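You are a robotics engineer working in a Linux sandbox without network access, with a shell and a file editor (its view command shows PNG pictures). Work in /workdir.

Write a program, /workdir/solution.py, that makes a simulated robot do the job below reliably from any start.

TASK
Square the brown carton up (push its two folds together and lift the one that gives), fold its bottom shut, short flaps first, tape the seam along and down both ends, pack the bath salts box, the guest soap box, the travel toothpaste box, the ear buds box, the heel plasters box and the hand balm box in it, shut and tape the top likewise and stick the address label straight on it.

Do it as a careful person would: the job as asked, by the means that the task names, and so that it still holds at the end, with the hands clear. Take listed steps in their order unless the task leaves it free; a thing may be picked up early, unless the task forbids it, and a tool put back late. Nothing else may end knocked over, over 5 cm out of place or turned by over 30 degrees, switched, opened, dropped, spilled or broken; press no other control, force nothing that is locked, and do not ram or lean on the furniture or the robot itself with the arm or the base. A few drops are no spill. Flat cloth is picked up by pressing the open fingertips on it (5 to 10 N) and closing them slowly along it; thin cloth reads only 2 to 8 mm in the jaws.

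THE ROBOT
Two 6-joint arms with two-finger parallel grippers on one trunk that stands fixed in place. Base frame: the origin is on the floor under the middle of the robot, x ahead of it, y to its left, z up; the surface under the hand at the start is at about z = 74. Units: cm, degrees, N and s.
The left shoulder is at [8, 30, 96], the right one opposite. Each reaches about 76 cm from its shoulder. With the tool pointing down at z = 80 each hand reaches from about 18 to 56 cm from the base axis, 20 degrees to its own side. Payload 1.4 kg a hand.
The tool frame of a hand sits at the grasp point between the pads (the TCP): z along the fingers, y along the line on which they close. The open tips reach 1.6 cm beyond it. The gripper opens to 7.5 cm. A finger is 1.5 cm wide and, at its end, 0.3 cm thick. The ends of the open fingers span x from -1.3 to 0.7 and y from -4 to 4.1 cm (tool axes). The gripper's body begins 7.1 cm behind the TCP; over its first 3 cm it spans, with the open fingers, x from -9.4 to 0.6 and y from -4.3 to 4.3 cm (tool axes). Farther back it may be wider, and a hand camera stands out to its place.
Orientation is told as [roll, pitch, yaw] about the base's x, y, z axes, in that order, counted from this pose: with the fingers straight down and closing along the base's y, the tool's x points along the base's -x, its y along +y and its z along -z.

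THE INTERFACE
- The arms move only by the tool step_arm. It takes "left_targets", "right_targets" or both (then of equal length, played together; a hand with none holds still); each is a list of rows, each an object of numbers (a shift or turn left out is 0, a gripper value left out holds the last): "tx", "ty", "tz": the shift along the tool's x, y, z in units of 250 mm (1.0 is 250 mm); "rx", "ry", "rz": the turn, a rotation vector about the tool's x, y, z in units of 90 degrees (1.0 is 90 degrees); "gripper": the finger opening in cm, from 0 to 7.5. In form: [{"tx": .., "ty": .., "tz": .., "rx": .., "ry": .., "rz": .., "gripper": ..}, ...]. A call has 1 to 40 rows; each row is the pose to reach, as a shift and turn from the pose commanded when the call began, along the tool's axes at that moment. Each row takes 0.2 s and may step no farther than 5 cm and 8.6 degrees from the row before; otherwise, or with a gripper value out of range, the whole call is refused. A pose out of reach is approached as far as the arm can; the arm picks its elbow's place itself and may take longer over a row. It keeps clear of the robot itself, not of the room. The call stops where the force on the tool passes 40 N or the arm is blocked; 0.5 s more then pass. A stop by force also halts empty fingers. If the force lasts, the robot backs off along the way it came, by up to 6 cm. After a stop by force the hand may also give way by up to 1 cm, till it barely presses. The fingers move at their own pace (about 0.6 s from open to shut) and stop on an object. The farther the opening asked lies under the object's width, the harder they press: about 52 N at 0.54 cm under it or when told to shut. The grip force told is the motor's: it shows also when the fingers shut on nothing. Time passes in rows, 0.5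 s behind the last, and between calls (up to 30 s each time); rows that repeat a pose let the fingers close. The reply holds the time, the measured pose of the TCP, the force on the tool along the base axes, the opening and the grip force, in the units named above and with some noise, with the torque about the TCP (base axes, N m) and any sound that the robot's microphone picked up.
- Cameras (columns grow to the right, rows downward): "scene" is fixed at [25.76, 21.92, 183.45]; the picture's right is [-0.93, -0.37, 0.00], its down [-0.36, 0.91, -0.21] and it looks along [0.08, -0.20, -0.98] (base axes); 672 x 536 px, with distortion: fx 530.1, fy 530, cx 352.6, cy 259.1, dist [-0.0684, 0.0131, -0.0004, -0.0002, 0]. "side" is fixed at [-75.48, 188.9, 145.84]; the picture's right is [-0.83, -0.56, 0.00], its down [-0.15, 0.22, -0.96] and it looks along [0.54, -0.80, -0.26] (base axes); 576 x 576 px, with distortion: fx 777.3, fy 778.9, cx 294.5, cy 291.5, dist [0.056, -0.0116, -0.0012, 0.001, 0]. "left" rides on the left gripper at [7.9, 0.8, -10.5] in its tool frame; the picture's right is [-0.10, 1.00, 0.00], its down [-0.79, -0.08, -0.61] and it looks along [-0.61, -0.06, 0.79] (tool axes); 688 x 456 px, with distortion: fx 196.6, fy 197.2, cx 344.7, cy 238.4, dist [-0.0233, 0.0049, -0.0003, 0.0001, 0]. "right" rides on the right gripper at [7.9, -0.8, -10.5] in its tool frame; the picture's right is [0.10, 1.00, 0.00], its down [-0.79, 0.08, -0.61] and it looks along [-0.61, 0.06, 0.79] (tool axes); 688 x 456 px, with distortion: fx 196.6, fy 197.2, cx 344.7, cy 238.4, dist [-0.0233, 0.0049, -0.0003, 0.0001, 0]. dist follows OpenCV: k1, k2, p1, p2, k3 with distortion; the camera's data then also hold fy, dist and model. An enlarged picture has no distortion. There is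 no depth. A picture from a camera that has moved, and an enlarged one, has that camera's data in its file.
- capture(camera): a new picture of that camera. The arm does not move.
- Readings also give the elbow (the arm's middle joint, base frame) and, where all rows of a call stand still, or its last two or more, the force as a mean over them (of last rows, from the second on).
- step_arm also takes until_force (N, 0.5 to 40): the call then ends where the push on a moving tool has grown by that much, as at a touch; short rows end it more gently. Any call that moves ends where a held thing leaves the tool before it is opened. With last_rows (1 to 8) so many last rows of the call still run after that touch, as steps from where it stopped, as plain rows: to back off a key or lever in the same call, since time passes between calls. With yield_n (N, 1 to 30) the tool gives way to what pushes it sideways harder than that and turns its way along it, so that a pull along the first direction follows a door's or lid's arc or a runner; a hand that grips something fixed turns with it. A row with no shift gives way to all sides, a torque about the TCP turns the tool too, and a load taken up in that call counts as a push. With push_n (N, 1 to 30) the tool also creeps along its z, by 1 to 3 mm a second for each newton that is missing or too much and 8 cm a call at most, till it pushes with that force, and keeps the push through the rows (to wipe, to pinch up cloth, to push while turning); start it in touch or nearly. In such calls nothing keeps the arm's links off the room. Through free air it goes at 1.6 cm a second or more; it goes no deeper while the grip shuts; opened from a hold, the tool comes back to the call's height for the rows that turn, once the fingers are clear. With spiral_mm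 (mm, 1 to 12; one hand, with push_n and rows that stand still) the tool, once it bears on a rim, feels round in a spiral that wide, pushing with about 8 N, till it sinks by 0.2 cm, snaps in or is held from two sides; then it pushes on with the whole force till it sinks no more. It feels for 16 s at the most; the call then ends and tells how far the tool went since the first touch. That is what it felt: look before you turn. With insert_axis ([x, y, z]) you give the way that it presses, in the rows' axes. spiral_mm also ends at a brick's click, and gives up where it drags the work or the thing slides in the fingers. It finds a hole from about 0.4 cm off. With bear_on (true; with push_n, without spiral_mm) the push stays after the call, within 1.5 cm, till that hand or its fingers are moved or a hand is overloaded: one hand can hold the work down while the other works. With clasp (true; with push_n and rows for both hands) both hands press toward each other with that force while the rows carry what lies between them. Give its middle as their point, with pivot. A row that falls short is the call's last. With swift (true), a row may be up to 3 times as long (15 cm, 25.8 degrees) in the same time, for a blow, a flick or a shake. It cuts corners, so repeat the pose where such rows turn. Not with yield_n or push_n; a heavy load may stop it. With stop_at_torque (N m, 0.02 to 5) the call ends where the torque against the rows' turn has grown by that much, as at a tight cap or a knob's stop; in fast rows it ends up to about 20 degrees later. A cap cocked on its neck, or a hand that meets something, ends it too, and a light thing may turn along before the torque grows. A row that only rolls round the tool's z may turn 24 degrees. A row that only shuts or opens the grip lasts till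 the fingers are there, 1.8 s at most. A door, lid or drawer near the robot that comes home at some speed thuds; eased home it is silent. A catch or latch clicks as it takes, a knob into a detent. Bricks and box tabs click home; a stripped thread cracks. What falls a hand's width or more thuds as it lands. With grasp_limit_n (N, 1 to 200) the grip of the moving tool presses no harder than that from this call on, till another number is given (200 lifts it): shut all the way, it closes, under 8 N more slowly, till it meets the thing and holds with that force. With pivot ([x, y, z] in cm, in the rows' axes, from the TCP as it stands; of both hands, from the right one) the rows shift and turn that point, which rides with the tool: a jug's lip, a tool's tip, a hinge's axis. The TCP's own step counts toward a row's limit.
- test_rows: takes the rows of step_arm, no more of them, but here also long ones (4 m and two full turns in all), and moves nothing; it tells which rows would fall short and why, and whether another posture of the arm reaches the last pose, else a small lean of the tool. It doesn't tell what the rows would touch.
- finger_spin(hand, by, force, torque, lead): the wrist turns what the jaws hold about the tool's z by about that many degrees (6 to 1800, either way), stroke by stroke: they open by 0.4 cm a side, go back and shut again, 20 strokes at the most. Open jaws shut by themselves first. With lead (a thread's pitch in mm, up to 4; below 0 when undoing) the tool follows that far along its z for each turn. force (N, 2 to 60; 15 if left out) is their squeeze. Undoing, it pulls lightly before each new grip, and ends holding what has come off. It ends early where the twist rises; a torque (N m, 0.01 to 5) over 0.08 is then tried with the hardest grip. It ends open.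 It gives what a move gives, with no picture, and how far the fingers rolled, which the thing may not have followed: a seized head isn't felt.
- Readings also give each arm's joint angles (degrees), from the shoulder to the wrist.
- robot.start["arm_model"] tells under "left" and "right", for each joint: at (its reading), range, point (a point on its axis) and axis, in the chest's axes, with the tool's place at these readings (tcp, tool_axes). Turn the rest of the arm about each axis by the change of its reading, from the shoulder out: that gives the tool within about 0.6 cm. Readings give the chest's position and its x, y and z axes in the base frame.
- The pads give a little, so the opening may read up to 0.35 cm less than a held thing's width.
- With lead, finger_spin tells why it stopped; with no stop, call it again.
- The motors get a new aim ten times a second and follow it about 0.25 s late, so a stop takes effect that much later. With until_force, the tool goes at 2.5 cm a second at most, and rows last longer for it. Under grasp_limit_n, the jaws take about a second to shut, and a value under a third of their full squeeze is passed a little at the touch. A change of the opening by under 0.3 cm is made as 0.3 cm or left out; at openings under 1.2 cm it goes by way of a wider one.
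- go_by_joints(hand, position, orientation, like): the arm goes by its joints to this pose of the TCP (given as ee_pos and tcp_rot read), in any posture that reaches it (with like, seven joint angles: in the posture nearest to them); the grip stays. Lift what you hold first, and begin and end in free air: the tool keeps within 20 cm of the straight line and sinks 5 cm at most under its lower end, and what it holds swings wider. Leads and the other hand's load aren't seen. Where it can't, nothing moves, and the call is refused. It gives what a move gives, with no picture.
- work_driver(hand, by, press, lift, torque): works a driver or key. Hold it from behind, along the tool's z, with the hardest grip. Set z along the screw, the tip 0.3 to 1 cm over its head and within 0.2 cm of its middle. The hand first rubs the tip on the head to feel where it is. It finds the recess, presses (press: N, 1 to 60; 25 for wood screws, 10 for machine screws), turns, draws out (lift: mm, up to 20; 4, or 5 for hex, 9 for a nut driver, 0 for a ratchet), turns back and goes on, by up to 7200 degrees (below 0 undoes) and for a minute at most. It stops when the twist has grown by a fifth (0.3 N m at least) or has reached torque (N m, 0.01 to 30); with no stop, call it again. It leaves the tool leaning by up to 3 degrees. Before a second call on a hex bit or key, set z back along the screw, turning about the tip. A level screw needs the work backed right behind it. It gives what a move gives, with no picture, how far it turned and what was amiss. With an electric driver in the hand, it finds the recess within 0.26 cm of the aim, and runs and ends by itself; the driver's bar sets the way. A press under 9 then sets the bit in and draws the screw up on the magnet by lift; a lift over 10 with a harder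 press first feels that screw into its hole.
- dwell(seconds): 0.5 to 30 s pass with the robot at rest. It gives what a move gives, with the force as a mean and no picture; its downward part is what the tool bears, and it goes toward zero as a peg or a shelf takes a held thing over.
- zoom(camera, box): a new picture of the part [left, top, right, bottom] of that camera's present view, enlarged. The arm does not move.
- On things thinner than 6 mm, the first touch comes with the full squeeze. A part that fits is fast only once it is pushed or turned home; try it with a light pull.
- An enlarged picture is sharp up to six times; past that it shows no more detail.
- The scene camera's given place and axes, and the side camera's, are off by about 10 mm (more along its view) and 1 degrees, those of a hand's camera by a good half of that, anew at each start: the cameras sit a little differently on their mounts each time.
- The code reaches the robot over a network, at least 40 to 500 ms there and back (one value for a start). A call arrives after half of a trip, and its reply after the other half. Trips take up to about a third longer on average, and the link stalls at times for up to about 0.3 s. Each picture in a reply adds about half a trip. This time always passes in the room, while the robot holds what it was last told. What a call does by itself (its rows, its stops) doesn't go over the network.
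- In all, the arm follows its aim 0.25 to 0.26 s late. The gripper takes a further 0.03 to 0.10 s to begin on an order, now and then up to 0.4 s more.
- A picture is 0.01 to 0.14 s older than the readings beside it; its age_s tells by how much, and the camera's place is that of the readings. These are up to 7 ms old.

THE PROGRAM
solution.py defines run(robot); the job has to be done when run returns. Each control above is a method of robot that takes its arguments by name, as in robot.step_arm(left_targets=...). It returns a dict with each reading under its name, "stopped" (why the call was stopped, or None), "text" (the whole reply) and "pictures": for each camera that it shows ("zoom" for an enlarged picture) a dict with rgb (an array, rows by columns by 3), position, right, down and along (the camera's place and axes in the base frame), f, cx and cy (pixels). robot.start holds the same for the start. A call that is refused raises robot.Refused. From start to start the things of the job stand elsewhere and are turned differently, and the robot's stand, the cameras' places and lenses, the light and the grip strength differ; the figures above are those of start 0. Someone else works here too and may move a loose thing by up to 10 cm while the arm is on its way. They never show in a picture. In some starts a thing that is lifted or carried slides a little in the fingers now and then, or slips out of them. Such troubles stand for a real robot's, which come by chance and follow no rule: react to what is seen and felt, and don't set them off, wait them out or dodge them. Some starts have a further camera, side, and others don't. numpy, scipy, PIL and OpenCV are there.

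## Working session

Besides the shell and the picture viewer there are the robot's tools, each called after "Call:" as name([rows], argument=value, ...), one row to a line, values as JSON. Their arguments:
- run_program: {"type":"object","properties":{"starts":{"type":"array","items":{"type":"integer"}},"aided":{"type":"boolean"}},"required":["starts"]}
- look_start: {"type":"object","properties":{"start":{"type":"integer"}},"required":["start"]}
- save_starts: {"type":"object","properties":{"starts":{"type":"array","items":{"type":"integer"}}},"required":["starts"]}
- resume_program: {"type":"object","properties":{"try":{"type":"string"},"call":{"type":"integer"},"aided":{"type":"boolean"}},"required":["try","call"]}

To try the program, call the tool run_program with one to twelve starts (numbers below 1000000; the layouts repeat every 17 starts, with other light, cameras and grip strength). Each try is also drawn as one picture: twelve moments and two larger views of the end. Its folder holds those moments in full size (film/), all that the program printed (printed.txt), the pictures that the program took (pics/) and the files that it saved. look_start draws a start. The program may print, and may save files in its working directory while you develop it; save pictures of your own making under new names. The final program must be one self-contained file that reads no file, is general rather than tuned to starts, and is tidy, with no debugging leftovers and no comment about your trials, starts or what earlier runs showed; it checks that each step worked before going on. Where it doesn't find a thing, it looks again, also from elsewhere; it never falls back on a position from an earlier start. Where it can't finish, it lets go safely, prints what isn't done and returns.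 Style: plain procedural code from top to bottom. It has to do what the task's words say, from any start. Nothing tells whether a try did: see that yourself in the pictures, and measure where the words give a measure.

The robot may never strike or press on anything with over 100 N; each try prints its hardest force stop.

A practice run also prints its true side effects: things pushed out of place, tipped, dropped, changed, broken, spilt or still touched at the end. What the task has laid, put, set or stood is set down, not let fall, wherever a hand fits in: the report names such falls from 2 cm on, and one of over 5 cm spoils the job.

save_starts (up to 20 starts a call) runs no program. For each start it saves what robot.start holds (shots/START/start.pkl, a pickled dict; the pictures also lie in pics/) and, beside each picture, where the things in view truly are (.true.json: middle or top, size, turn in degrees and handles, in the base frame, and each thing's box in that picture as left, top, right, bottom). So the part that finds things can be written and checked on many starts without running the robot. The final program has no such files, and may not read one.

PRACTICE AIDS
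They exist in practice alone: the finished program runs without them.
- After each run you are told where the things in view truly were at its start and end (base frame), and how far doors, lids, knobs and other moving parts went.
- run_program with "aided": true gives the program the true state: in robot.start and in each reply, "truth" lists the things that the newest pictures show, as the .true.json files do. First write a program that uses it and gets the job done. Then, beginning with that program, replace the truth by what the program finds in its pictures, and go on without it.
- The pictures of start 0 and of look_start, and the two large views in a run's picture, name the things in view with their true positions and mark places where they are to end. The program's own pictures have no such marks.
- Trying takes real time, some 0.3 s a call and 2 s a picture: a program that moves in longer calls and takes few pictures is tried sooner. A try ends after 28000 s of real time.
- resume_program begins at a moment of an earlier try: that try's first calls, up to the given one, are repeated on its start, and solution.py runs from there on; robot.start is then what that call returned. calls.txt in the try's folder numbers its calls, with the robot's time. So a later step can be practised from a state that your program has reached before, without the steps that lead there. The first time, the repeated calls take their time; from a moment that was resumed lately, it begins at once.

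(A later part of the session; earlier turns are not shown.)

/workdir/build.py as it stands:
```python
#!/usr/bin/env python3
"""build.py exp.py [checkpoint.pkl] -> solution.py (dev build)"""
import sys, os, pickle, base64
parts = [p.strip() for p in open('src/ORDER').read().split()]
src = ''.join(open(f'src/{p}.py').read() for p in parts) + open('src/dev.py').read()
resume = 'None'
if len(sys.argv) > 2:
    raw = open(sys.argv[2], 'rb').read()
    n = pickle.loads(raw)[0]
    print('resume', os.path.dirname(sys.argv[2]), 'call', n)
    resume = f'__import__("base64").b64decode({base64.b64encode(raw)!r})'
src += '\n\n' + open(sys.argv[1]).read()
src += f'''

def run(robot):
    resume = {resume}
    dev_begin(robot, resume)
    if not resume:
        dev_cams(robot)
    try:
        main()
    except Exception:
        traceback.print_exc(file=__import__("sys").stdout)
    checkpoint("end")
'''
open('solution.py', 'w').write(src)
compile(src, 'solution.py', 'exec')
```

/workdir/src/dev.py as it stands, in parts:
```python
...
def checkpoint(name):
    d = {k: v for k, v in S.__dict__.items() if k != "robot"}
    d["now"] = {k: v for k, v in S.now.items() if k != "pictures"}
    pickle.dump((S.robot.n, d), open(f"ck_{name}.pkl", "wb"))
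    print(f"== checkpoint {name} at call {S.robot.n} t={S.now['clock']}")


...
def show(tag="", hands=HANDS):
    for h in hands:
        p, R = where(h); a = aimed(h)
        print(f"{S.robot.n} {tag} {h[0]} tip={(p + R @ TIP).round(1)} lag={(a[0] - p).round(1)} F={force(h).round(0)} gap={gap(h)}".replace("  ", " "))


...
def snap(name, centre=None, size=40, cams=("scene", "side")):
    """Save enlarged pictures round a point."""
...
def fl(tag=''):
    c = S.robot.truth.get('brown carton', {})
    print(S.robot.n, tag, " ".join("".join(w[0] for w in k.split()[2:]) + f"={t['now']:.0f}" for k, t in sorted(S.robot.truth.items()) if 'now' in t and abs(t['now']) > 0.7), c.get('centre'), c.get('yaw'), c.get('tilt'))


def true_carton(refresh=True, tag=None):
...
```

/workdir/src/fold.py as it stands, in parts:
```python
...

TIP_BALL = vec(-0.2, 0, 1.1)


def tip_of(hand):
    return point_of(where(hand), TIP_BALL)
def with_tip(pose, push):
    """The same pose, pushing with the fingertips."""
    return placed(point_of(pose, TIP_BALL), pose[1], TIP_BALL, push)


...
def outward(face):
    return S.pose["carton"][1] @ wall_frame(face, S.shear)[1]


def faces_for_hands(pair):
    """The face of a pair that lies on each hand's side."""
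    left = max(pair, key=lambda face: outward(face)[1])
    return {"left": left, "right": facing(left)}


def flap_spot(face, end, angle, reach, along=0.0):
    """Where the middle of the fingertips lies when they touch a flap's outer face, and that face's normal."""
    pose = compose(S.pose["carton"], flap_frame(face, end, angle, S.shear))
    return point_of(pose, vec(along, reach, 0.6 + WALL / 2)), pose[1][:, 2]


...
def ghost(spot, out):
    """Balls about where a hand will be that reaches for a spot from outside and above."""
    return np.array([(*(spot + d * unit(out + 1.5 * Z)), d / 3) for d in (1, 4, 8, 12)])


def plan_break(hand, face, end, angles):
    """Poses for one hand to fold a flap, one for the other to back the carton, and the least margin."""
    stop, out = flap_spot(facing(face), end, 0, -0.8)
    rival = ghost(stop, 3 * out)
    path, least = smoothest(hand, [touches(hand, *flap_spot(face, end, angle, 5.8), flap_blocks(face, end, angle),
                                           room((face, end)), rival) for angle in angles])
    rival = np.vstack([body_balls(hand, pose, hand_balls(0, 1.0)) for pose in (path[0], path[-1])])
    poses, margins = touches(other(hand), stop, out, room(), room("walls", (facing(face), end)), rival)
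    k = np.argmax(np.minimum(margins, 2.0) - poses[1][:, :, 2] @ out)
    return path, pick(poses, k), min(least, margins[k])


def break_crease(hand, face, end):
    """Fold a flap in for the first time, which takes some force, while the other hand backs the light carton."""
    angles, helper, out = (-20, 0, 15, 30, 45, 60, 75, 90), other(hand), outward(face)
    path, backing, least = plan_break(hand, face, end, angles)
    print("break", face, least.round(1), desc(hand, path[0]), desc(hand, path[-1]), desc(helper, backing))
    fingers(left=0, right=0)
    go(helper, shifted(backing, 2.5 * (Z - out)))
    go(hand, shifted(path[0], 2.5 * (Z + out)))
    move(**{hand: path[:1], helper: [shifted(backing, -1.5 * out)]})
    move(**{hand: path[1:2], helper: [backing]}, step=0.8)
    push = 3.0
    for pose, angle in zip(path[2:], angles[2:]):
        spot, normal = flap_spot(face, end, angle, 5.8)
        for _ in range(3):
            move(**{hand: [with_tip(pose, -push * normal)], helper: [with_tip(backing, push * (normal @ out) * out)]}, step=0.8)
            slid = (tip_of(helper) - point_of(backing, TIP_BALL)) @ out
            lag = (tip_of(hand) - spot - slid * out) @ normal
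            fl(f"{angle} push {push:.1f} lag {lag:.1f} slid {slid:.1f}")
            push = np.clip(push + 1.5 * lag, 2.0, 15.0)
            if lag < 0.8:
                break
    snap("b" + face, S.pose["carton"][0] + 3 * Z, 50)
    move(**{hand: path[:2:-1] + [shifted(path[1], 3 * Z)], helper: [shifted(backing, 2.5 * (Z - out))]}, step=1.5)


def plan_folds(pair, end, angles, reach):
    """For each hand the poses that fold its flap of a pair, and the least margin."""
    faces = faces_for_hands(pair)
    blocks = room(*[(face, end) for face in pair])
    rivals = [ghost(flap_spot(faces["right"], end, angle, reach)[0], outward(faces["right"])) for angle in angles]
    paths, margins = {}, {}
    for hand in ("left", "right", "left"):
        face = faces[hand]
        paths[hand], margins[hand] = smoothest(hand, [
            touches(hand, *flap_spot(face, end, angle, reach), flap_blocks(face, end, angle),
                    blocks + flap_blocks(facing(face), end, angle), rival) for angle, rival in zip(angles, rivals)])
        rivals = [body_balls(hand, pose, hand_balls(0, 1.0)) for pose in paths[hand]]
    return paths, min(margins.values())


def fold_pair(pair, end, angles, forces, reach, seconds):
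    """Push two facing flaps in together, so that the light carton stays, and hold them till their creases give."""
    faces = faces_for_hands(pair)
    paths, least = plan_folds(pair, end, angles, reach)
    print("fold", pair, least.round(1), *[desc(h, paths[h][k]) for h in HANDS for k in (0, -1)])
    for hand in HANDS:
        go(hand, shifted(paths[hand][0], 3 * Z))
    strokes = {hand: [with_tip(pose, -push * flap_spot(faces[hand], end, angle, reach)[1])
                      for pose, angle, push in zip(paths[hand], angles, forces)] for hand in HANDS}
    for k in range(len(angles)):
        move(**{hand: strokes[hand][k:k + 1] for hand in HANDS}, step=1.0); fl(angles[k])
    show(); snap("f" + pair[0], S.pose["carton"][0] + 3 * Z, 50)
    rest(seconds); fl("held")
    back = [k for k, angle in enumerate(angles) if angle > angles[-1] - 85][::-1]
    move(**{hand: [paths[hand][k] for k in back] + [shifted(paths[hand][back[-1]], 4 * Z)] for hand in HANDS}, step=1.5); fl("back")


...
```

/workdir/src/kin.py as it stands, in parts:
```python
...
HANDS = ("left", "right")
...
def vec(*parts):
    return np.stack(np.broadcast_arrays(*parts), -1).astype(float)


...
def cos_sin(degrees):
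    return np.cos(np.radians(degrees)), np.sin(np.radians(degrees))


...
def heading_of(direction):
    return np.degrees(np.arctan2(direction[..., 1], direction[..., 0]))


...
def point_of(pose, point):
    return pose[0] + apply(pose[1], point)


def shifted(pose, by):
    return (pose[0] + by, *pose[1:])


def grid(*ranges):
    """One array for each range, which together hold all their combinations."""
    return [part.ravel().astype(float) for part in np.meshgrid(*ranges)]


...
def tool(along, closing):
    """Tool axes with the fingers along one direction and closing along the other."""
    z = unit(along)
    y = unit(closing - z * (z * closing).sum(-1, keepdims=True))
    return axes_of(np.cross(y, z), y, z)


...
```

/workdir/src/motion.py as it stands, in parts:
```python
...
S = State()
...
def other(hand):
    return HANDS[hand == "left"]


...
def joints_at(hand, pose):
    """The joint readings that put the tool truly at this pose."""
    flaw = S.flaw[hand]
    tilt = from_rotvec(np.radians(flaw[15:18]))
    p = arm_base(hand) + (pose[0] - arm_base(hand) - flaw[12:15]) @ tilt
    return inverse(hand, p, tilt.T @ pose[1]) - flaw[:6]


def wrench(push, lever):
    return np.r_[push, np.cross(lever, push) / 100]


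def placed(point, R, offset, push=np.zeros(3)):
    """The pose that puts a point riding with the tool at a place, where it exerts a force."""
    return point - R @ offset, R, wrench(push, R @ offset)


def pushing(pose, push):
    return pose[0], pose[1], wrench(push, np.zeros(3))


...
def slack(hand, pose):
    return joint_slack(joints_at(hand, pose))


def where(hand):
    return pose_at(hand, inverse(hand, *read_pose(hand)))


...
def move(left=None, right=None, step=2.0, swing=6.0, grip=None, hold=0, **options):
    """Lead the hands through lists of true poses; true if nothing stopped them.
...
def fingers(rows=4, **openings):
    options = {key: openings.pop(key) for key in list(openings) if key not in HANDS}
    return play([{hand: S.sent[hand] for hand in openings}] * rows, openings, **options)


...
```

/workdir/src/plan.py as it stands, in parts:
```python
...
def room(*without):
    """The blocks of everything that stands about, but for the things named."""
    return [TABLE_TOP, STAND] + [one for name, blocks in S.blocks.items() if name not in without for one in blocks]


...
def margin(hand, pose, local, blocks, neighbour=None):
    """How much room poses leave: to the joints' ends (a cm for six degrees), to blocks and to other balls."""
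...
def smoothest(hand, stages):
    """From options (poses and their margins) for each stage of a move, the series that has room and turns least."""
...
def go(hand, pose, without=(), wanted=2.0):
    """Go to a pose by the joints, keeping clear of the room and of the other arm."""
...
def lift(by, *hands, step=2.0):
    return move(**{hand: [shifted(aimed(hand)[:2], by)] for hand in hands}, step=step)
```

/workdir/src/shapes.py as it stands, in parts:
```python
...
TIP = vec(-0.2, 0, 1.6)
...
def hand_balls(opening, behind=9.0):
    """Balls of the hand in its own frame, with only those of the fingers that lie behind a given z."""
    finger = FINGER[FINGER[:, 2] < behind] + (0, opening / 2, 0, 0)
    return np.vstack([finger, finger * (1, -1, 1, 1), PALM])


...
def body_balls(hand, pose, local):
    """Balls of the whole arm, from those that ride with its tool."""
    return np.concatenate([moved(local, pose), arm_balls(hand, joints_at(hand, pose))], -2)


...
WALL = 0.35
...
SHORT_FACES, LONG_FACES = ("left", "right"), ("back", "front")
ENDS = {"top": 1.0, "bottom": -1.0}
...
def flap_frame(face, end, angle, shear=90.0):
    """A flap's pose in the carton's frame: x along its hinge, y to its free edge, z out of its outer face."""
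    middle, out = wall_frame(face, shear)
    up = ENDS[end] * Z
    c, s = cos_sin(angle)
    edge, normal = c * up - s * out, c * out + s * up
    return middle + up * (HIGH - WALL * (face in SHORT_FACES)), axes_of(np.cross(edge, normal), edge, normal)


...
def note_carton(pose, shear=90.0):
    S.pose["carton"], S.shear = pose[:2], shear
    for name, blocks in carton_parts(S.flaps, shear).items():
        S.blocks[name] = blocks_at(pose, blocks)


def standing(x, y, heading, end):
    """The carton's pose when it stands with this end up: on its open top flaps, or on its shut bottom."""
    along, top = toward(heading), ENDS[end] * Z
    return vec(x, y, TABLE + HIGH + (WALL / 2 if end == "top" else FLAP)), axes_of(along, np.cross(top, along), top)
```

```bash
cd /workdir && python3 - <<'E'
s=open('src/fold.py').read()
a=s.index('def plan_break(');b=s.index('def plan_folds')
s=s[:a]+'''def fork_options(hand, face, end, angle, flip, rival):
    """Poses in which the open fingers straddle a flap at this angle and the outer one bears on it, and their margins."""
    slant, lean = grid(range(-60, 61, 6), range(-40, 1, 8) if angle else [0])
    c, s = cos_sin(slant)
    R = S.pose["carton"][1] @ flap_frame(face, end, lean)[1] @ tool(vec(s, -c, 0), flip * Z)
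    spot, normal = flap_spot(face, end, angle, FORK_REACH)
    poses = spot - 0.3 * normal - R @ fork_tip(flip), R
    return poses, margin(hand, poses, hand_balls(FORK), room((face, end)), rival)


def fork_tip(flip):
    return vec(-0.2, flip * (FORK / 2 + 0.15), 1.3)


def plan_breaks(pair, end):
    """For each hand the poses from straddling its flap to having it folded, and the least margin."""
    faces = faces_for_hands(pair)
    rival = ghost(flap_spot(faces["right"], end, 0, FORK_REACH)[0], np.zeros(3))
    paths, margins = {}, {}
    for hand in ("left", "right", "left"):
        plans = [smoothest(hand, [fork_options(hand, faces[hand], end, angle, flip, rival) for angle in BREAK_ANGLES])
                 for flip in (1, -1)]
        paths[hand], margins[hand] = max(plans, key=lambda plan: plan[1])
        rival = body_balls(hand, pinch_from(paths[hand][0], faces[hand]), hand_balls(0))
    return paths, min(margins.values())


def pinch_from(fork, face):
    """The pose with the flap midway between the fingers, from the one with the outer finger on it."""
    return shifted(fork, (FORK / 2 + 0.15 - 0.3 - WALL / 2) * outward(face))


def break_creases(pair, end):
    """Fold two facing flaps for the first time, which takes some force: each while the other is pinched."""
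    faces = faces_for_hands(pair)
    note_carton(S.pose["carton"])
    paths, least = plan_breaks(pair, end)
    print("break", pair, least.round(1), *[desc(h, paths[h][k]) for h in HANDS for k in (0, -1)])
    pinch = {hand: pinch_from(paths[hand][0], faces[hand]) for hand in HANDS}
    for hand in HANDS:
        go(hand, shifted(pinch[hand], 4.5 * Z))
    fingers(left=5, right=5)
    move(**{hand: [pinch[hand]] for hand in HANDS}, step=1.0)
    fingers(5, left=0, right=0); fl("pinched")
    for hand in HANDS:
        helper, face, out = other(hand), faces[hand], outward(faces[hand])
        tip = fork_tip(np.sign(pinch[hand][1][:, 1] @ out))
        fingers(**{hand: FORK})
        push, held = 3.0, where(helper)[0]
        move(**{hand: paths[hand][:1]}, step=1.0)
        for pose, angle in zip(paths[hand][1:], BREAK_ANGLES[1:]):
            spot, normal = point_of(pose, tip), flap_spot(face, end, angle, FORK_REACH)[1]
            for _ in range(3):
                move(**{hand: [placed(spot, pose[1], tip, -push * normal)],
                        helper: [placed(point_of(pinch[helper], 5 * Z), pinch[helper][1], 5 * Z, push * (normal @ out) * out)]}, step=1.0)
                slid = (where(helper)[0] - held) @ out
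                lag = (point_of(where(hand), tip) - spot - slid * out) @ normal
                fl(f"{angle} push {push:.1f} lag {lag:.1f} slid {slid:.1f}")
                push = np.clip(push + 1.5 * lag, 2.0, 15.0)
                if lag < 0.8:
                    break
        snap("b" + face, S.pose["carton"][0] + 3 * Z, 50)
        move(**{hand: paths[hand][:1:-1], helper: [pinch[helper]]}, step=1.5); fl("back")
        if hand == "left":
            move(left=[pinch[hand]], step=1.0)
            fingers(5, left=0); fl("again")
    fingers(left=5)
    lift(6 * Z, *HANDS)


'''+s[b:]
s=s.replace("TIP_BALL = vec(-0.2, 0, 1.1)\n","TIP_BALL = vec(-0.2, 0, 1.1)\nFORK, FORK_REACH = 4.0, 5.3\nBREAK_ANGLES = (0, 15, 30, 45, 60, 75, 90)\n")
s=s.replace('''    for hand in HANDS:
        go(hand, shifted(paths[hand][0], 3 * Z))
    strokes''','''    fingers(left=0, right=0)
    for hand in HANDS:
        go(hand, shifted(paths[hand][0], 3 * Z))
    strokes''')
open('src/fold.py','w').write(s)
E
cat > tmp/t.py <<'E'
exec(open('/workdir/tools/common.py').read())
import time
S.load={};S.blocks={};S.pose={};S.flaps={};S.carried={}
def desc(hand, P):
    z = P[1][:, 2]
    return f"({heading_of(z):.0f} {np.degrees(np.arccos(-z[2])):.0f} q{joints_at(hand, P)[5]:.0f})"
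for end in ENDS:
  for x,y,hd in ((44,0,-75),(44,0,-55),(38,0,-55),(50,0,-55),(44,8,-55),(44,-8,-55),(40,-5,-55),(44,0,-35),(40,-5,-35)):
    S.flaps={} if end=='bottom' else {(f,'bottom'):90 for f in SHORT_FACES+LONG_FACES}
    note_carton(standing(x,y,hd,end)); t=time.time()
    p,m=plan_breaks(SHORT_FACES,end)
    S.flaps.update({(f,end):90 for f in SHORT_FACES}); note_carton(standing(x,y,hd,end))
    p2,m2=plan_breaks(LONG_FACES,end)
    print(end,x,y,hd,m.round(1),*[desc(h,p[h][k]) for h in HANDS for k in (0,-1)],'|',m2.round(1),*[desc(h,p2[h][k]) for h in HANDS for k in (0,-1)],round(time.time()-t,1))
E
python3 tmp/t.py
```

```text
Traceback (most recent call last):
  File "/workdir/tmp/t.py", line 11, in <module>
    p,m=plan_breaks(SHORT_FACES,end)
        ~~~~~~~~~~~^^^^^^^^^^^^^^^^^
  File "<string>", line 77, in plan_breaks
  File "<string>", line 61, in fork_options
  File "<string>", line 97, in flap_frame
ValueError: operands could not be broadcast together with shapes (21,) (3,) 
```

```bash
cd /workdir && sed -i 's/    c, s = cos_sin(angle)\n    edge/XX/' src/shapes.py && python3 - <<'E'
s=open('/workdir/src/shapes.py').read()
s=s.replace("    c, s = cos_sin(angle)\n    edge","    c, s = cos_sin(vec(angle))\n    edge")
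open('/workdir/src/shapes.py','w').write(s)
E
python3 tmp/t.py
```

```text
top 44 0 -75 2.1 (15 18 q-46) (15 18 q-51) (15 18 q12) (15 18 q19) | 1.8 (-75 54 q37) (-81 54 q30) (105 18 q105) (72 14 q105) 0.3
top 44 0 -55 2.8 (35 24 q-73) (35 24 q-75) (35 24 q-8) (35 24 q-1) | 1.9 (-55 48 q20) (-69 50 q8) (125 42 q-101) (105 52 q-105) 0.3
top 38 0 -55 2.1 (35 24 q-80) (35 24 q-81) (35 18 q-4) (35 18 q3) | 1.8 (-55 54 q16) (-61 54 q6) (125 48 q-100) (105 52 q-100) 0.4
top 50 0 -55 2.8 (35 24 q-67) (35 24 q-70) (35 24 q-11) (35 24 q-5) | 1.2 (-55 42 q24) (-79 47 q12) (0 0 q-86) (63 27 q-90) 0.3
top 44 8 -55 2.8 (35 24 q-61) (35 24 q-65) (35 24 q-0) (35 24 q6) | 1.7 (-55 54 q27) (-61 54 q18) (125 54 q-96) (114 56 q-95) 0.3
top 44 -8 -55 2.1 (35 24 q-82) (35 24 q-83) (35 18 q-17) (35 18 q-10) | 2.1 (-55 42 q15) (-79 47 q0) (125 24 q-102) (83 33 q-102) 0.3
top 40 -5 -55 2.1 (35 24 q-83) (35 24 q-84) (35 18 q-11) (35 18 q-4) | 2.0 (-55 36 q15) (-84 42 q4) (125 36 q-102) (96 42 q-102) 0.4
top 44 0 -35 2.8 (-125 24 q91) (-125 24 q91) (55 24 q-27) (55 24 q-21) | 2.0 (-35 18 q4) (-86 30 q-1) (-35 6 q-101) (41 25 q-100) 0.4
top 40 -5 -35 2.1 (-125 24 q81) (-125 24 q82) (55 18 q-30) (55 18 q-23) | 2.2 (-35 18 q-4) (-86 30 q-9) (-35 6 q-102) (41 25 q-102) 0.4
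bottom 44 0 -75 2.8 (15 24 q-46) (15 24 q-52) (15 24 q12) (15 24 q19) | 1.8 (-75 54 q37) (-81 54 q30) (105 18 q105) (72 14 q105) 0.2
bottom 44 0 -55 2.0 (35 24 q-73) (35 24 q-75) (35 24 q-8) (35 24 q-1) | 0.2 (-55 54 q19) (-61 54 q9) (125 18 q80) (92 14 q84) 0.3
bottom 38 0 -55 2.3 (35 24 q-80) (35 24 q-81) (35 24 q-4) (35 24 q3) | 1.7 (-55 54 q16) (-55 54 q10) (125 24 q82) (102 20 q85) 0.3
bottom 50 0 -55 1.8 (35 36 q-70) (35 30 q-71) (35 30 q-10) (35 30 q-5) | -8.0 (-55 48 q23) (-75 52 q8) (0 0 q84) (35 16 q84) 0.3
bottom 44 8 -55 1.8 (35 24 q-61) (35 24 q-65) (35 30 q-0) (35 30 q6) | -5.2 (-55 48 q29) (-55 48 q23) (125 42 q81) (73 20 q92) 0.2
bottom 44 -8 -55 0.8 (35 18 q90) (-113 29 q108) (35 24 q-17) (35 24 q-10) | 1.4 (-55 42 q15) (-79 47 q0) (-55 12 q-84) (63 27 q-95) 0.3
bottom 40 -5 -55 1.6 (35 30 q-86) (18 25 q-84) (35 18 q-11) (35 18 q-4) | 1.4 (-55 42 q15) (-79 47 q0) (125 6 q82) (56 17 q82) 0.4
bottom 44 0 -35 1.2 (-125 12 q-82) (32 20 q-96) (55 30 q-26) (55 30 q-20) | 1.9 (-35 30 q4) (-70 38 q-7) (-35 48 q83) (-15 52 q84) 0.4
bottom 40 -5 -35 1.9 (-125 30 q83) (-108 25 q82) (55 24 q-30) (55 24 q-23) | 2.0 (-35 42 q-3) (-59 47 q-19) (-35 6 q-102) (41 25 q-102) 0.3
```

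```bash
cd /workdir && cat > exp/e29.py <<'E'
def main():
    for pair,angles,forces,reach in ((SHORT_FACES,(5,30,60,90,120,148),(0,0,2,3,3,3),5.0),(LONG_FACES,(5,30,50,70,92),(0,0,2,4,8),5.5)):
        break_creases(pair,'bottom'); true_carton(tag='broken')
        checkpoint('broken'+pair[0])
        fold_pair(pair,'bottom',angles,forces,reach,20); true_carton(tag='folded'); checkpoint('folded'+pair[0])
    snap('z',S.pose['carton'][0],50)
E
python3 build.py exp/e29.py runs/037_start5/ck_placed.pkl
```

```text
resume runs/037_start5 call 63
```

Call:
resume_program(try="runs/037_start5", call=63, aided=true)

```text
start 5: the program ran to its end; ended at 186 s after 52 calls; force stops 0; side effects: none; picture: runs/039_start5/film.png
truly, at the start (base frame, cm): brown carton middle [50.3, 3.5, 74.2], turned -90.0 degrees; bath salts box middle [52.3, 31.6, 76.0], turned -140.0 degrees; brown carton inside top [45.8, 3.5, 81.8], turned -90.0 degrees; guest soap box middle [43.6, 20.6, 75.5], turned 149.0 degrees; travel toothpaste box middle [70.2, 3.2, 75.4], turned -93.0 degrees; ear buds box middle [60.4, -30.4, 75.9], turned 28.0 degrees; heel plasters box middle [54.5, 46.1, 75.2], turned -149.0 degrees; hand balm box middle [46.7, -31.2, 76.0], turned -75.0 degrees; address label middle [69.8, 25.5, 81.5], turned -74.0 degrees; brown carton back bottom flap middle [41.3, -11.5, 75.1], turned to 0.0 degrees (shut 90.0, open 0.0); brown carton right bottom flap middle [41.7, -15.0, 74.4], turned to -0.0 degrees (shut 90.0, open 0.0); brown carton back wall middle [50.2, -11.5, 75.1], turned to 178.0 degrees (shut 90.0, open 0.0); brown carton front bottom flap middle [41.4, 3.5, 74.2], turned to 0.0 degrees (shut 90.0, open 0.0); brown carton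 left bottom flap middle [41.8, 7.0, 74.8], turned to 0.0 degrees (shut 90.0, open 0.0); brown carton left wall middle [50.3, 7.0, 74.8], turned to 2.0 degrees (shut 90.0, open 0.0); brown carton back top flap middle [59.1, -11.5, 75.1], turned to 0.0 degrees (shut 90.0, open 0.0)
truly, at the end (base frame, cm): brown carton middle [37.6, -6.0, 86.6], turned -56.0 degrees; bath salts box middle [52.3, 31.6, 76.0], turned -140.0 degrees; brown carton inside top [44.0, -1.7, 91.1], turned -56.0 degrees; guest soap box middle [43.6, 21.0, 75.5], turned 151.0 degrees; travel toothpaste box middle [70.2, 3.2, 75.4], turned -93.0 degrees; ear buds box middle [60.4, -30.4, 75.9], turned 28.0 degrees; heel plasters box middle [54.5, 46.1, 75.2], turned -149.0 degrees; hand balm box middle [46.7, -31.2, 76.0], turned -75.0 degrees; address label middle [69.8, 25.5, 81.5], turned -74.0 degrees; brown carton right bottom flap middle [48.4, -8.0, 91.3], turned to 89.9 degrees (shut 90.0, open 0.0); brown carton back bottom flap middle [50.7, 2.0, 95.5], turned to 1.1 degrees (shut 90.0, open 0.0); brown carton front bottom flap middle [37.6, -6.0, 95.5], turned to 0.0 degrees (shut 90.0, open 0.0); brown carton right wall middle [50.4, -11.3, 86.6], turned to 87.6 degrees (shut 90.0, open 0.0); brown carton left bottom flap middle [39.9, 4.1, 91.0], turned to 94.2 degrees (shut 90.0, open 0.0); brown carton back wall middle [50.7, 2.0, 86.6], turned to 92.4 degrees (shut 90.0, open 0.0); brown carton left wall middle [38.0, 7.3, 86.6], turned to 87.6 degrees (shut 90.0, open 0.0)
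truly, parts that move: brown carton back bottom flap turns from 90 (shut) to 0 (open) degrees: 0 at the start, 0 to 1.3 on the way, 1.1 at the end; brown carton right bottom flap turns from 90 (shut) to 0 (open) degrees: -0 at the start, -0.6 to 148.1 on the way, 89.9 at the end; brown carton back wall turns from 90 (shut) to 0 (open) degrees: 178 at the start, 84 to 178 on the way, 92.4 at the end; brown carton front bottom flap turns from 90 (shut) to 0 (open) degrees: 0 at the start, 0 to 0 on the way, 0 at the end; brown carton left bottom flap turns from 90 (shut) to 0 (open) degrees: 0 at the start, -1.6 to 154.9 on the way, 94.2 at the end; brown carton left wall turns from 90 (shut) to 0 (open) degrees: 2 at the start, 2 to 96 on the way, 87.6 at the end; brown carton back top flap turns from 90 (shut) to 0 (open) degrees: 0 at the start, 0 to 0 on the way, 0 at the end; brown carton right wall turns from 90 (shut) to 0 (open) degrees: 96 at the start, 87.6 to 96 on the way, 87.6 at the end
, -5.7, 86.7] -56.0 90
87 30 push 5.5 lag 0.9 slid -0.1 bbf=1 bw=90 lw=90 rbf=15 rw=90 [37.4, -5.8, 86.7] -57.0 90
88 30 push 6.9 lag 0.4 slid -0.0 bbf=1 bw=90 lw=90 rbf=22 rw=90 [37.3, -5.9, 86.7] -58.0 90
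89 45 push 7.5 lag -0.4 slid -0.1 bbf=1 bw=90 lw=90 rbf=52 rw=90 [37.3, -5.9, 86.6] -58.0 90
90 60 push 6.9 lag -0.4 slid -0.2 bbf=1 bw=90 lw=90 rbf=70 rw=90 [37.3, -5.9, 86.6] -58.0 90
91 75 push 6.4 lag -0.7 slid -0.3 bbf=1 bw=90 lw=90 rbf=91 rw=90 [37.3, -5.9, 86.6] -58.0 90
92 90 push 5.4 lag -0.5 slid -0.4 bbf=1 bw=90 lw=90 rbf=105 rw=90 [37.3, -5.9, 86.6] -58.0 90
95 back bbf=1 bw=91 lw=89 rbf=54 rw=89 [37.5, -5.8, 86.7] -57.0 90
99 C broken O=[43.8 -1.4 86.6] hd=-56 e3=[ 0.  0. -1.] th=89 err=0.0 bb=1 lb=15 rb=54
== checkpoint brokenleft at call 99 t=136.5
fold ('left', 'right') -0.0 (hd -78 lean 48 q [34. 40. 57.]) (hd -111 lean 24 q [61. 26. 58.]) (hd 80 lean 36 q [ 72. -33. -27.]) (hd 55 lean 24 q [ 44. -12. -46.])
103 5 bbf=1 bw=91 lbf=15 lw=89 rbf=54 rw=89 [37.4, -5.6, 86.6] -56.0 90
104 30 bbf=1 bw=92 lbf=23 lw=88 rbf=54 rw=88 [37.6, -5.9, 86.6] -56.0 90
105 60 bbf=1 bw=92 lbf=54 lw=88 rbf=72 rw=88 [37.6, -6.0, 86.6] -56.0 90
106 90 bbf=1 bw=92 lbf=87 lw=88 rbf=98 rw=88 [37.6, -6.0, 86.6] -56.0 90
107 120 bbf=1 bw=92 lbf=123 lw=88 rbf=125 rw=88 [37.6, -6.0, 86.6] -56.0 90
108 148 bw=92 lbf=154 ltf=1 lw=88 rbf=148 rw=88 [37.6, -6.0, 86.6] -56.0 90
108 l tip=[39.8 4.9 86.9] lag=[-0.4 -0.1 0.1] F=[-5. 0. 0.] gap=0.0
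108 r tip=[48.5 -8.2 86.9] lag=[-0.1 0.4 0.1] F=[9. 5. 4.] gap=0.0
111 held bw=92 lbf=155 ltf=1 lw=88 rbf=148 rw=88 [37.6, -6.0, 86.6] -56.0 90
112 back bbf=1 bw=92 lbf=94 lw=88 rbf=90 rw=88 [37.6, -6.0, 86.6] -56.0 90
114 C folded O=[44.2 -2.  86.6] hd=-56 e3=[ 0.  0. -1.] th=88 err=0.0 bb=1 lb=94 rb=90
== checkpoint foldedleft at call 114 t=181.9
break ('back', 'front') 0.0 (hd -56 lean 60 q [ 3. 28. 17.]) (hd -61 lean 60 q [-9. 27.  7.]) (hd 124 lean 12 q [ 88. -13.  81.]) (hd 71 lean 20 q [ 59. -15.  82.])
Traceback (most recent call last):
  File "solution.py", line 979, in run
    main()
    ~~~~^^
  File "solution.py", line 967, in main
    break_creases(pair,'bottom'); true_carton(tag='broken')
    ~~~~~~~~~~~~~^^^^^^^^^^^^^^^
  File "solution.py", line 707, in break_creases
    go(hand, shifted(pinch[hand], 4.5 * Z))
    ~~^^^^^^^^^^^^^^^^^^^^^^^^^^^^^^^^^^^^^
  File "solution.py", line 584, in go
    raise Trouble("a place is out of reach")
<run_path>.Trouble: a place is out of reach
== checkpoint end at call 115 t=186.3
```

```bash
cd /workdir && python3 - <<'E'
s=open('src/fold.py').read()
a=s.index('def fork_options(');b=s.index('def plan_folds')
s=s[:a]+'''def seam_direction():
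    """The way that the tape runs: along the carton, from the robot's right to its left."""
    along = S.pose["carton"][1][:, 0]
    return along * np.sign(along[1])


def fork_tip(flip):
    return vec(-0.2, flip * (FORK / 2 + 0.15), 1.3)


def fork_options(hand, face, end, angle, flip, offset, leans, rival):
    """Poses in which the open fingers straddle a flap at this angle and the outer one bears on it, and their margins."""
    slant, lean = grid(range(-60, 61, 6), leans)
    c, s = cos_sin(slant)
    R = S.pose["carton"][1] @ flap_frame(face, end, lean)[1] @ tool(vec(s, -c, 0), flip * Z)
    spot, normal = flap_spot(face, end, angle, FORK_REACH)
    poses = spot + offset - 0.3 * normal - R @ fork_tip(flip), R
    margins = margin(hand, poses, hand_balls(FORK), room((face, end)), rival)
    return poses, margins if angle else np.minimum(margins, slack(hand, shifted(poses, OVER_FLAP)) / 6)


def pinch_from(fork, face):
    """The pose with the flap midway between the fingers, from the one with the outer finger on it."""
    return shifted(fork, (FORK / 2 + 0.15 - 0.3 - WALL / 2) * outward(face))


def shut_from(fork, face):
    """The pose with the shut fingers where the outer one was."""
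    return shifted(fork, fork[1][:, 1] * np.sign(fork[1][:, 1] @ outward(face)) * FORK / 2)


def plan_breaks(pair, end):
    """For each hand the poses from straddling its flap to having it folded, and the least margin.

    On the long flaps the left hand ends level, across the seam, and beside the right one."""
    faces, long = faces_for_hands(pair), pair == LONG_FACES
    offsets = {"left": [4.5 * seam_direction() * long], "right": [a * seam_direction() for a in ((0, -2, -4) if long else (0,))]}
    rival = ghost(flap_spot(faces["right"], end, 0, FORK_REACH)[0], np.zeros(3))
    paths, margins = {}, {}
    for hand in ("left", "right", "left"):
        leans = [[0] if angle == 0 or (long and hand == "left" and angle == 90) else range(-40, 1, 8) for angle in BREAK_ANGLES]
        plans = [smoothest(hand, [fork_options(hand, faces[hand], end, angle, flip, offset, lean, rival)
                                  for angle, lean in zip(BREAK_ANGLES, leans)]) for flip in (1, -1) for offset in offsets[hand]]
        paths[hand], margins[hand] = max(plans, key=lambda plan: plan[1])
        stays = [pinch_from(paths[hand][0], faces[hand])]
        if long and hand == "right":
            stays.append(shut_from(paths[hand][-1], faces[hand]))
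        rival = np.vstack([body_balls(hand, pose, hand_balls(0, 1.0)) for pose in stays])
    return paths, min(margins.values())


def push_flap(hand, face, end, path, holding):
    """Fold a flap with the outer finger, as hard as it takes, while the other hand holds the light carton."""
    helper, out = other(hand), outward(face)
    tip = fork_tip(np.sign(path[0][1][:, 1] @ out))
    fingers(**{hand: FORK})
    push, held = 3.0, where(helper)[0]
    move(**{hand: path[:1]}, step=1.0)
    for pose, angle in zip(path[1:], BREAK_ANGLES[1:]):
        spot, normal = point_of(pose, tip), flap_spot(face, end, angle, FORK_REACH)[1]
        for _ in range(3):
            backing = holding[2] + wrench(push * (normal @ out) * out, holding[1] @ TIP)
            move(**{hand: [placed(spot, pose[1], tip, -push * normal)], helper: [(*holding[:2], backing)]}, step=1.0)
            slid = (where(helper)[0] - held) @ out
            lag = (point_of(where(hand), tip) - spot - slid * out) @ normal
            fl(f"{angle} push {push:.1f} lag {lag:.1f} slid {slid:.1f}")
            push = np.clip(push + 1.5 * lag, 2.0, 15.0)
            if lag < 0.8:
                break


def break_creases(pair, end):
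    """Fold two facing flaps for the first time, each while the other is pinched; the right one stays down."""
    faces = faces_for_hands(pair)
    note_carton(S.pose["carton"])
    paths, least = plan_breaks(pair, end)
    print("break", pair, least.round(1), *[desc(h, paths[h][k]) for h in HANDS for k in (0, -1)])
    pinch = {hand: pushing(pinch_from(paths[hand][0], faces[hand]), -Z) for hand in HANDS}
    for hand in HANDS:
        go(hand, shifted(pinch[hand][:2], OVER_FLAP))
    fingers(left=FORK, right=FORK)
    move(**{hand: [pinch[hand]] for hand in HANDS}, step=1.0)
    fingers(5, left=0, right=0); fl("pinched")
    push_flap("left", faces["left"], end, paths["left"], pinch["right"])
    move(paths["left"][:1:-1] + [pinch["left"]], [pinch["right"]], step=1.5)
    fingers(5, left=0); fl("again")
    push_flap("right", faces["right"], end, paths["right"], pinch["left"])
    return paths


def fold_short_flaps(end):
    paths = break_creases(SHORT_FACES, end)
    move(right=paths["right"][:1:-1], step=1.5)
    fingers(left=FORK)
    lift(OVER_FLAP, *HANDS)
    S.flaps.update({(face, end): 30.0 for face in SHORT_FACES})
    note_carton(S.pose["carton"])
    fold_pair(SHORT_FACES, end, (5, 30, 60, 90, 120, 148), (0, 0, 2, 3, 3, 3), 5.0, 20)


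def fold_long_flaps(end):
    """Fold both long flaps; the left hand ends holding them down."""
    faces = faces_for_hands(LONG_FACES)
    paths = break_creases(LONG_FACES, end)
    holding = with_tip(shut_from(paths["right"][-1], faces["right"]), -10 * Z)
    move(right=[holding], step=0.8, grip={"right": 0}, hold=2); fl("right holds"); snap("l1", S.pose["carton"][0] + 3 * Z, 50)
    push_flap("left", faces["left"], end, paths["left"], holding)
    move(left=[with_tip(paths["left"][-1], -14 * Z)], hold=2); snap("l2", S.pose["carton"][0] + 3 * Z, 50)
    lift(4 * Z, "right"); fl("left holds"); show()


'''+s[b:]
s=s.replace("FORK, FORK_REACH = 4.0, 5.3\n","FORK, FORK_REACH = 5.0, 5.05\nOVER_FLAP = 4.0 * Z\n")
open('src/fold.py','w').write(s)
E
sed -i 's/for x,y,hd in .*/for x,y,hd in ((44,0,-55),(38,0,-55),(36,-5,-55),(44,-8,-55),(40,-5,-55),(40,-5,-45),(44,-5,-45),(44,0,-45),(40,0,-45),(44,0,-35),(40,-5,-35)):/' tmp/t.py; python3 tmp/t.py
```

```text
top 44 0 -55 2.8 (35 24 q-73) (35 24 q-75) (35 24 q-7) (35 24 q-1) | -0.0 (-55 60 q19) (-55 54 q15) (125 18 q81) (102 20 q81) 0.6
top 38 0 -55 2.1 (35 24 q-80) (35 24 q-81) (35 18 q-4) (35 18 q4) | 0.0 (-55 48 q19) (-55 42 q13) (125 48 q-100) (105 52 q-99) 0.6
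top 36 -5 -55 2.1 (35 24 q-88) (35 24 q-88) (35 18 q-8) (35 18 q-0) | 0.0 (-55 54 q11) (-55 48 q6) (125 42 q-103) (101 47 q-103) 0.6
top 44 -8 -55 1.8 (35 30 q-84) (35 30 q-85) (35 18 q-16) (35 18 q-9) | -1.1 (-55 60 q12) (-55 60 q8) (125 12 q-95) (74 30 q-98) 0.6
top 40 -5 -55 2.1 (35 24 q-83) (35 24 q-84) (35 18 q-11) (35 18 q-3) | -0.0 (-55 60 q12) (-55 60 q7) (125 30 q-98) (90 38 q-98) 0.7
top 40 -5 -45 2.1 (-135 18 q91) (-135 18 q91) (45 18 q-20) (45 18 q-13) | 0.1 (-45 30 q6) (-45 30 q-1) (135 12 q68) (83 20 q69) 0.6
top 44 -5 -45 1.6 (0 0 q87) (-135 18 q95) (45 24 q-22) (45 24 q-16) | -0.0 (-45 60 q6) (-45 60 q2) (0 0 q71) (83 20 q67) 0.6
top 44 0 -45 2.6 (45 24 q-86) (45 24 q-87) (45 24 q-17) (45 24 q-11) | -2.3 (-45 12 q14) (-45 12 q7) (-45 18 q-85) (17 27 q-87) 0.6
top 40 0 -45 2.1 (45 24 q-91) (45 24 q-91) (45 18 q-14) (45 18 q-8) | -2.4 (-45 30 q12) (-45 36 q4) (-45 6 q-85) (31 25 q-86) 0.7
top 44 0 -35 2.2 (-125 24 q91) (-125 24 q91) (55 24 q-26) (55 24 q-20) | -2.5 (-35 12 q3) (-35 12 q-4) (-35 48 q83) (-15 52 q84) 0.6
top 40 -5 -35 2.1 (-125 24 q81) (-125 24 q82) (55 18 q-29) (55 18 q-23) | 0.0 (-35 36 q-5) (-35 36 q-12) (145 6 q60) (93 20 q58) 0.6
bottom 44 0 -55 1.8 (35 42 q-80) (35 30 q-77) (35 24 q-7) (35 24 q-1) | -1.8 (-55 60 q19) (-55 60 q14) (125 24 q78) (92 14 q84) 0.5
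bottom 38 0 -55 1.1 (35 36 q-86) (35 30 q-84) (35 24 q-4) (35 24 q4) | -0.2 (-55 60 q16) (-55 60 q10) (125 30 q79) (92 14 q88) 0.6
bottom 36 -5 -55 0.3 (35 18 q82) (-122 20 q99) (35 18 q-8) (35 18 q-0) | -0.2 (-55 60 q10) (-55 60 q5) (125 18 q79) (92 14 q83) 0.7
bottom 44 -8 -55 -0.6 (35 30 q85) (-113 29 q107) (35 24 q-16) (35 24 q-9) | -2.7 (-55 60 q12) (-55 30 q11) (-55 36 q-79) (35 16 q-95) 0.6
bottom 40 -5 -55 0.2 (35 18 q87) (-122 20 q103) (35 18 q-11) (35 18 q-3) | -2.3 (-55 42 q16) (-55 36 q10) (-55 18 q-79) (35 24 q-88) 0.6
bottom 40 -5 -45 -0.8 (-135 6 q-82) (22 20 q-93) (45 24 q-20) (45 24 q-13) | -2.7 (-45 18 q6) (-45 6 q-1) (-45 36 q-79) (-19 34 q-83) 0.6
bottom 44 -5 -45 -1.6 (45 18 q80) (-112 20 q95) (45 24 q-22) (45 24 q-16) | -2.7 (-45 24 q9) (-45 12 q2) (-45 48 q-79) (-19 34 q-88) 0.5
bottom 44 0 -45 0.0 (45 18 q84) (-112 20 q100) (45 30 q-17) (45 30 q-10) | -2.4 (-45 60 q10) (-45 54 q6) (-45 48 q-77) (24 17 q-95) 0.5
bottom 40 0 -45 0.2 (45 12 q82) (-112 20 q97) (45 24 q-14) (45 24 q-8) | -2.5 (-45 36 q11) (-45 36 q4) (-45 36 q-78) (45 24 q-94) 0.6
bottom 44 0 -35 -0.4 (-125 18 q-80) (32 20 q-96) (55 30 q-26) (55 30 q-20) | -2.3 (-35 18 q4) (-35 12 q-4) (-35 48 q-85) (27 27 q-98) 0.5
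bottom 40 -5 -35 0.4 (-125 18 q-89) (32 20 q-105) (55 24 q-29) (55 24 q-23) | -2.3 (-35 24 q-5) (-35 42 q-11) (-35 42 q80) (-11 47 q81) 0.5
```

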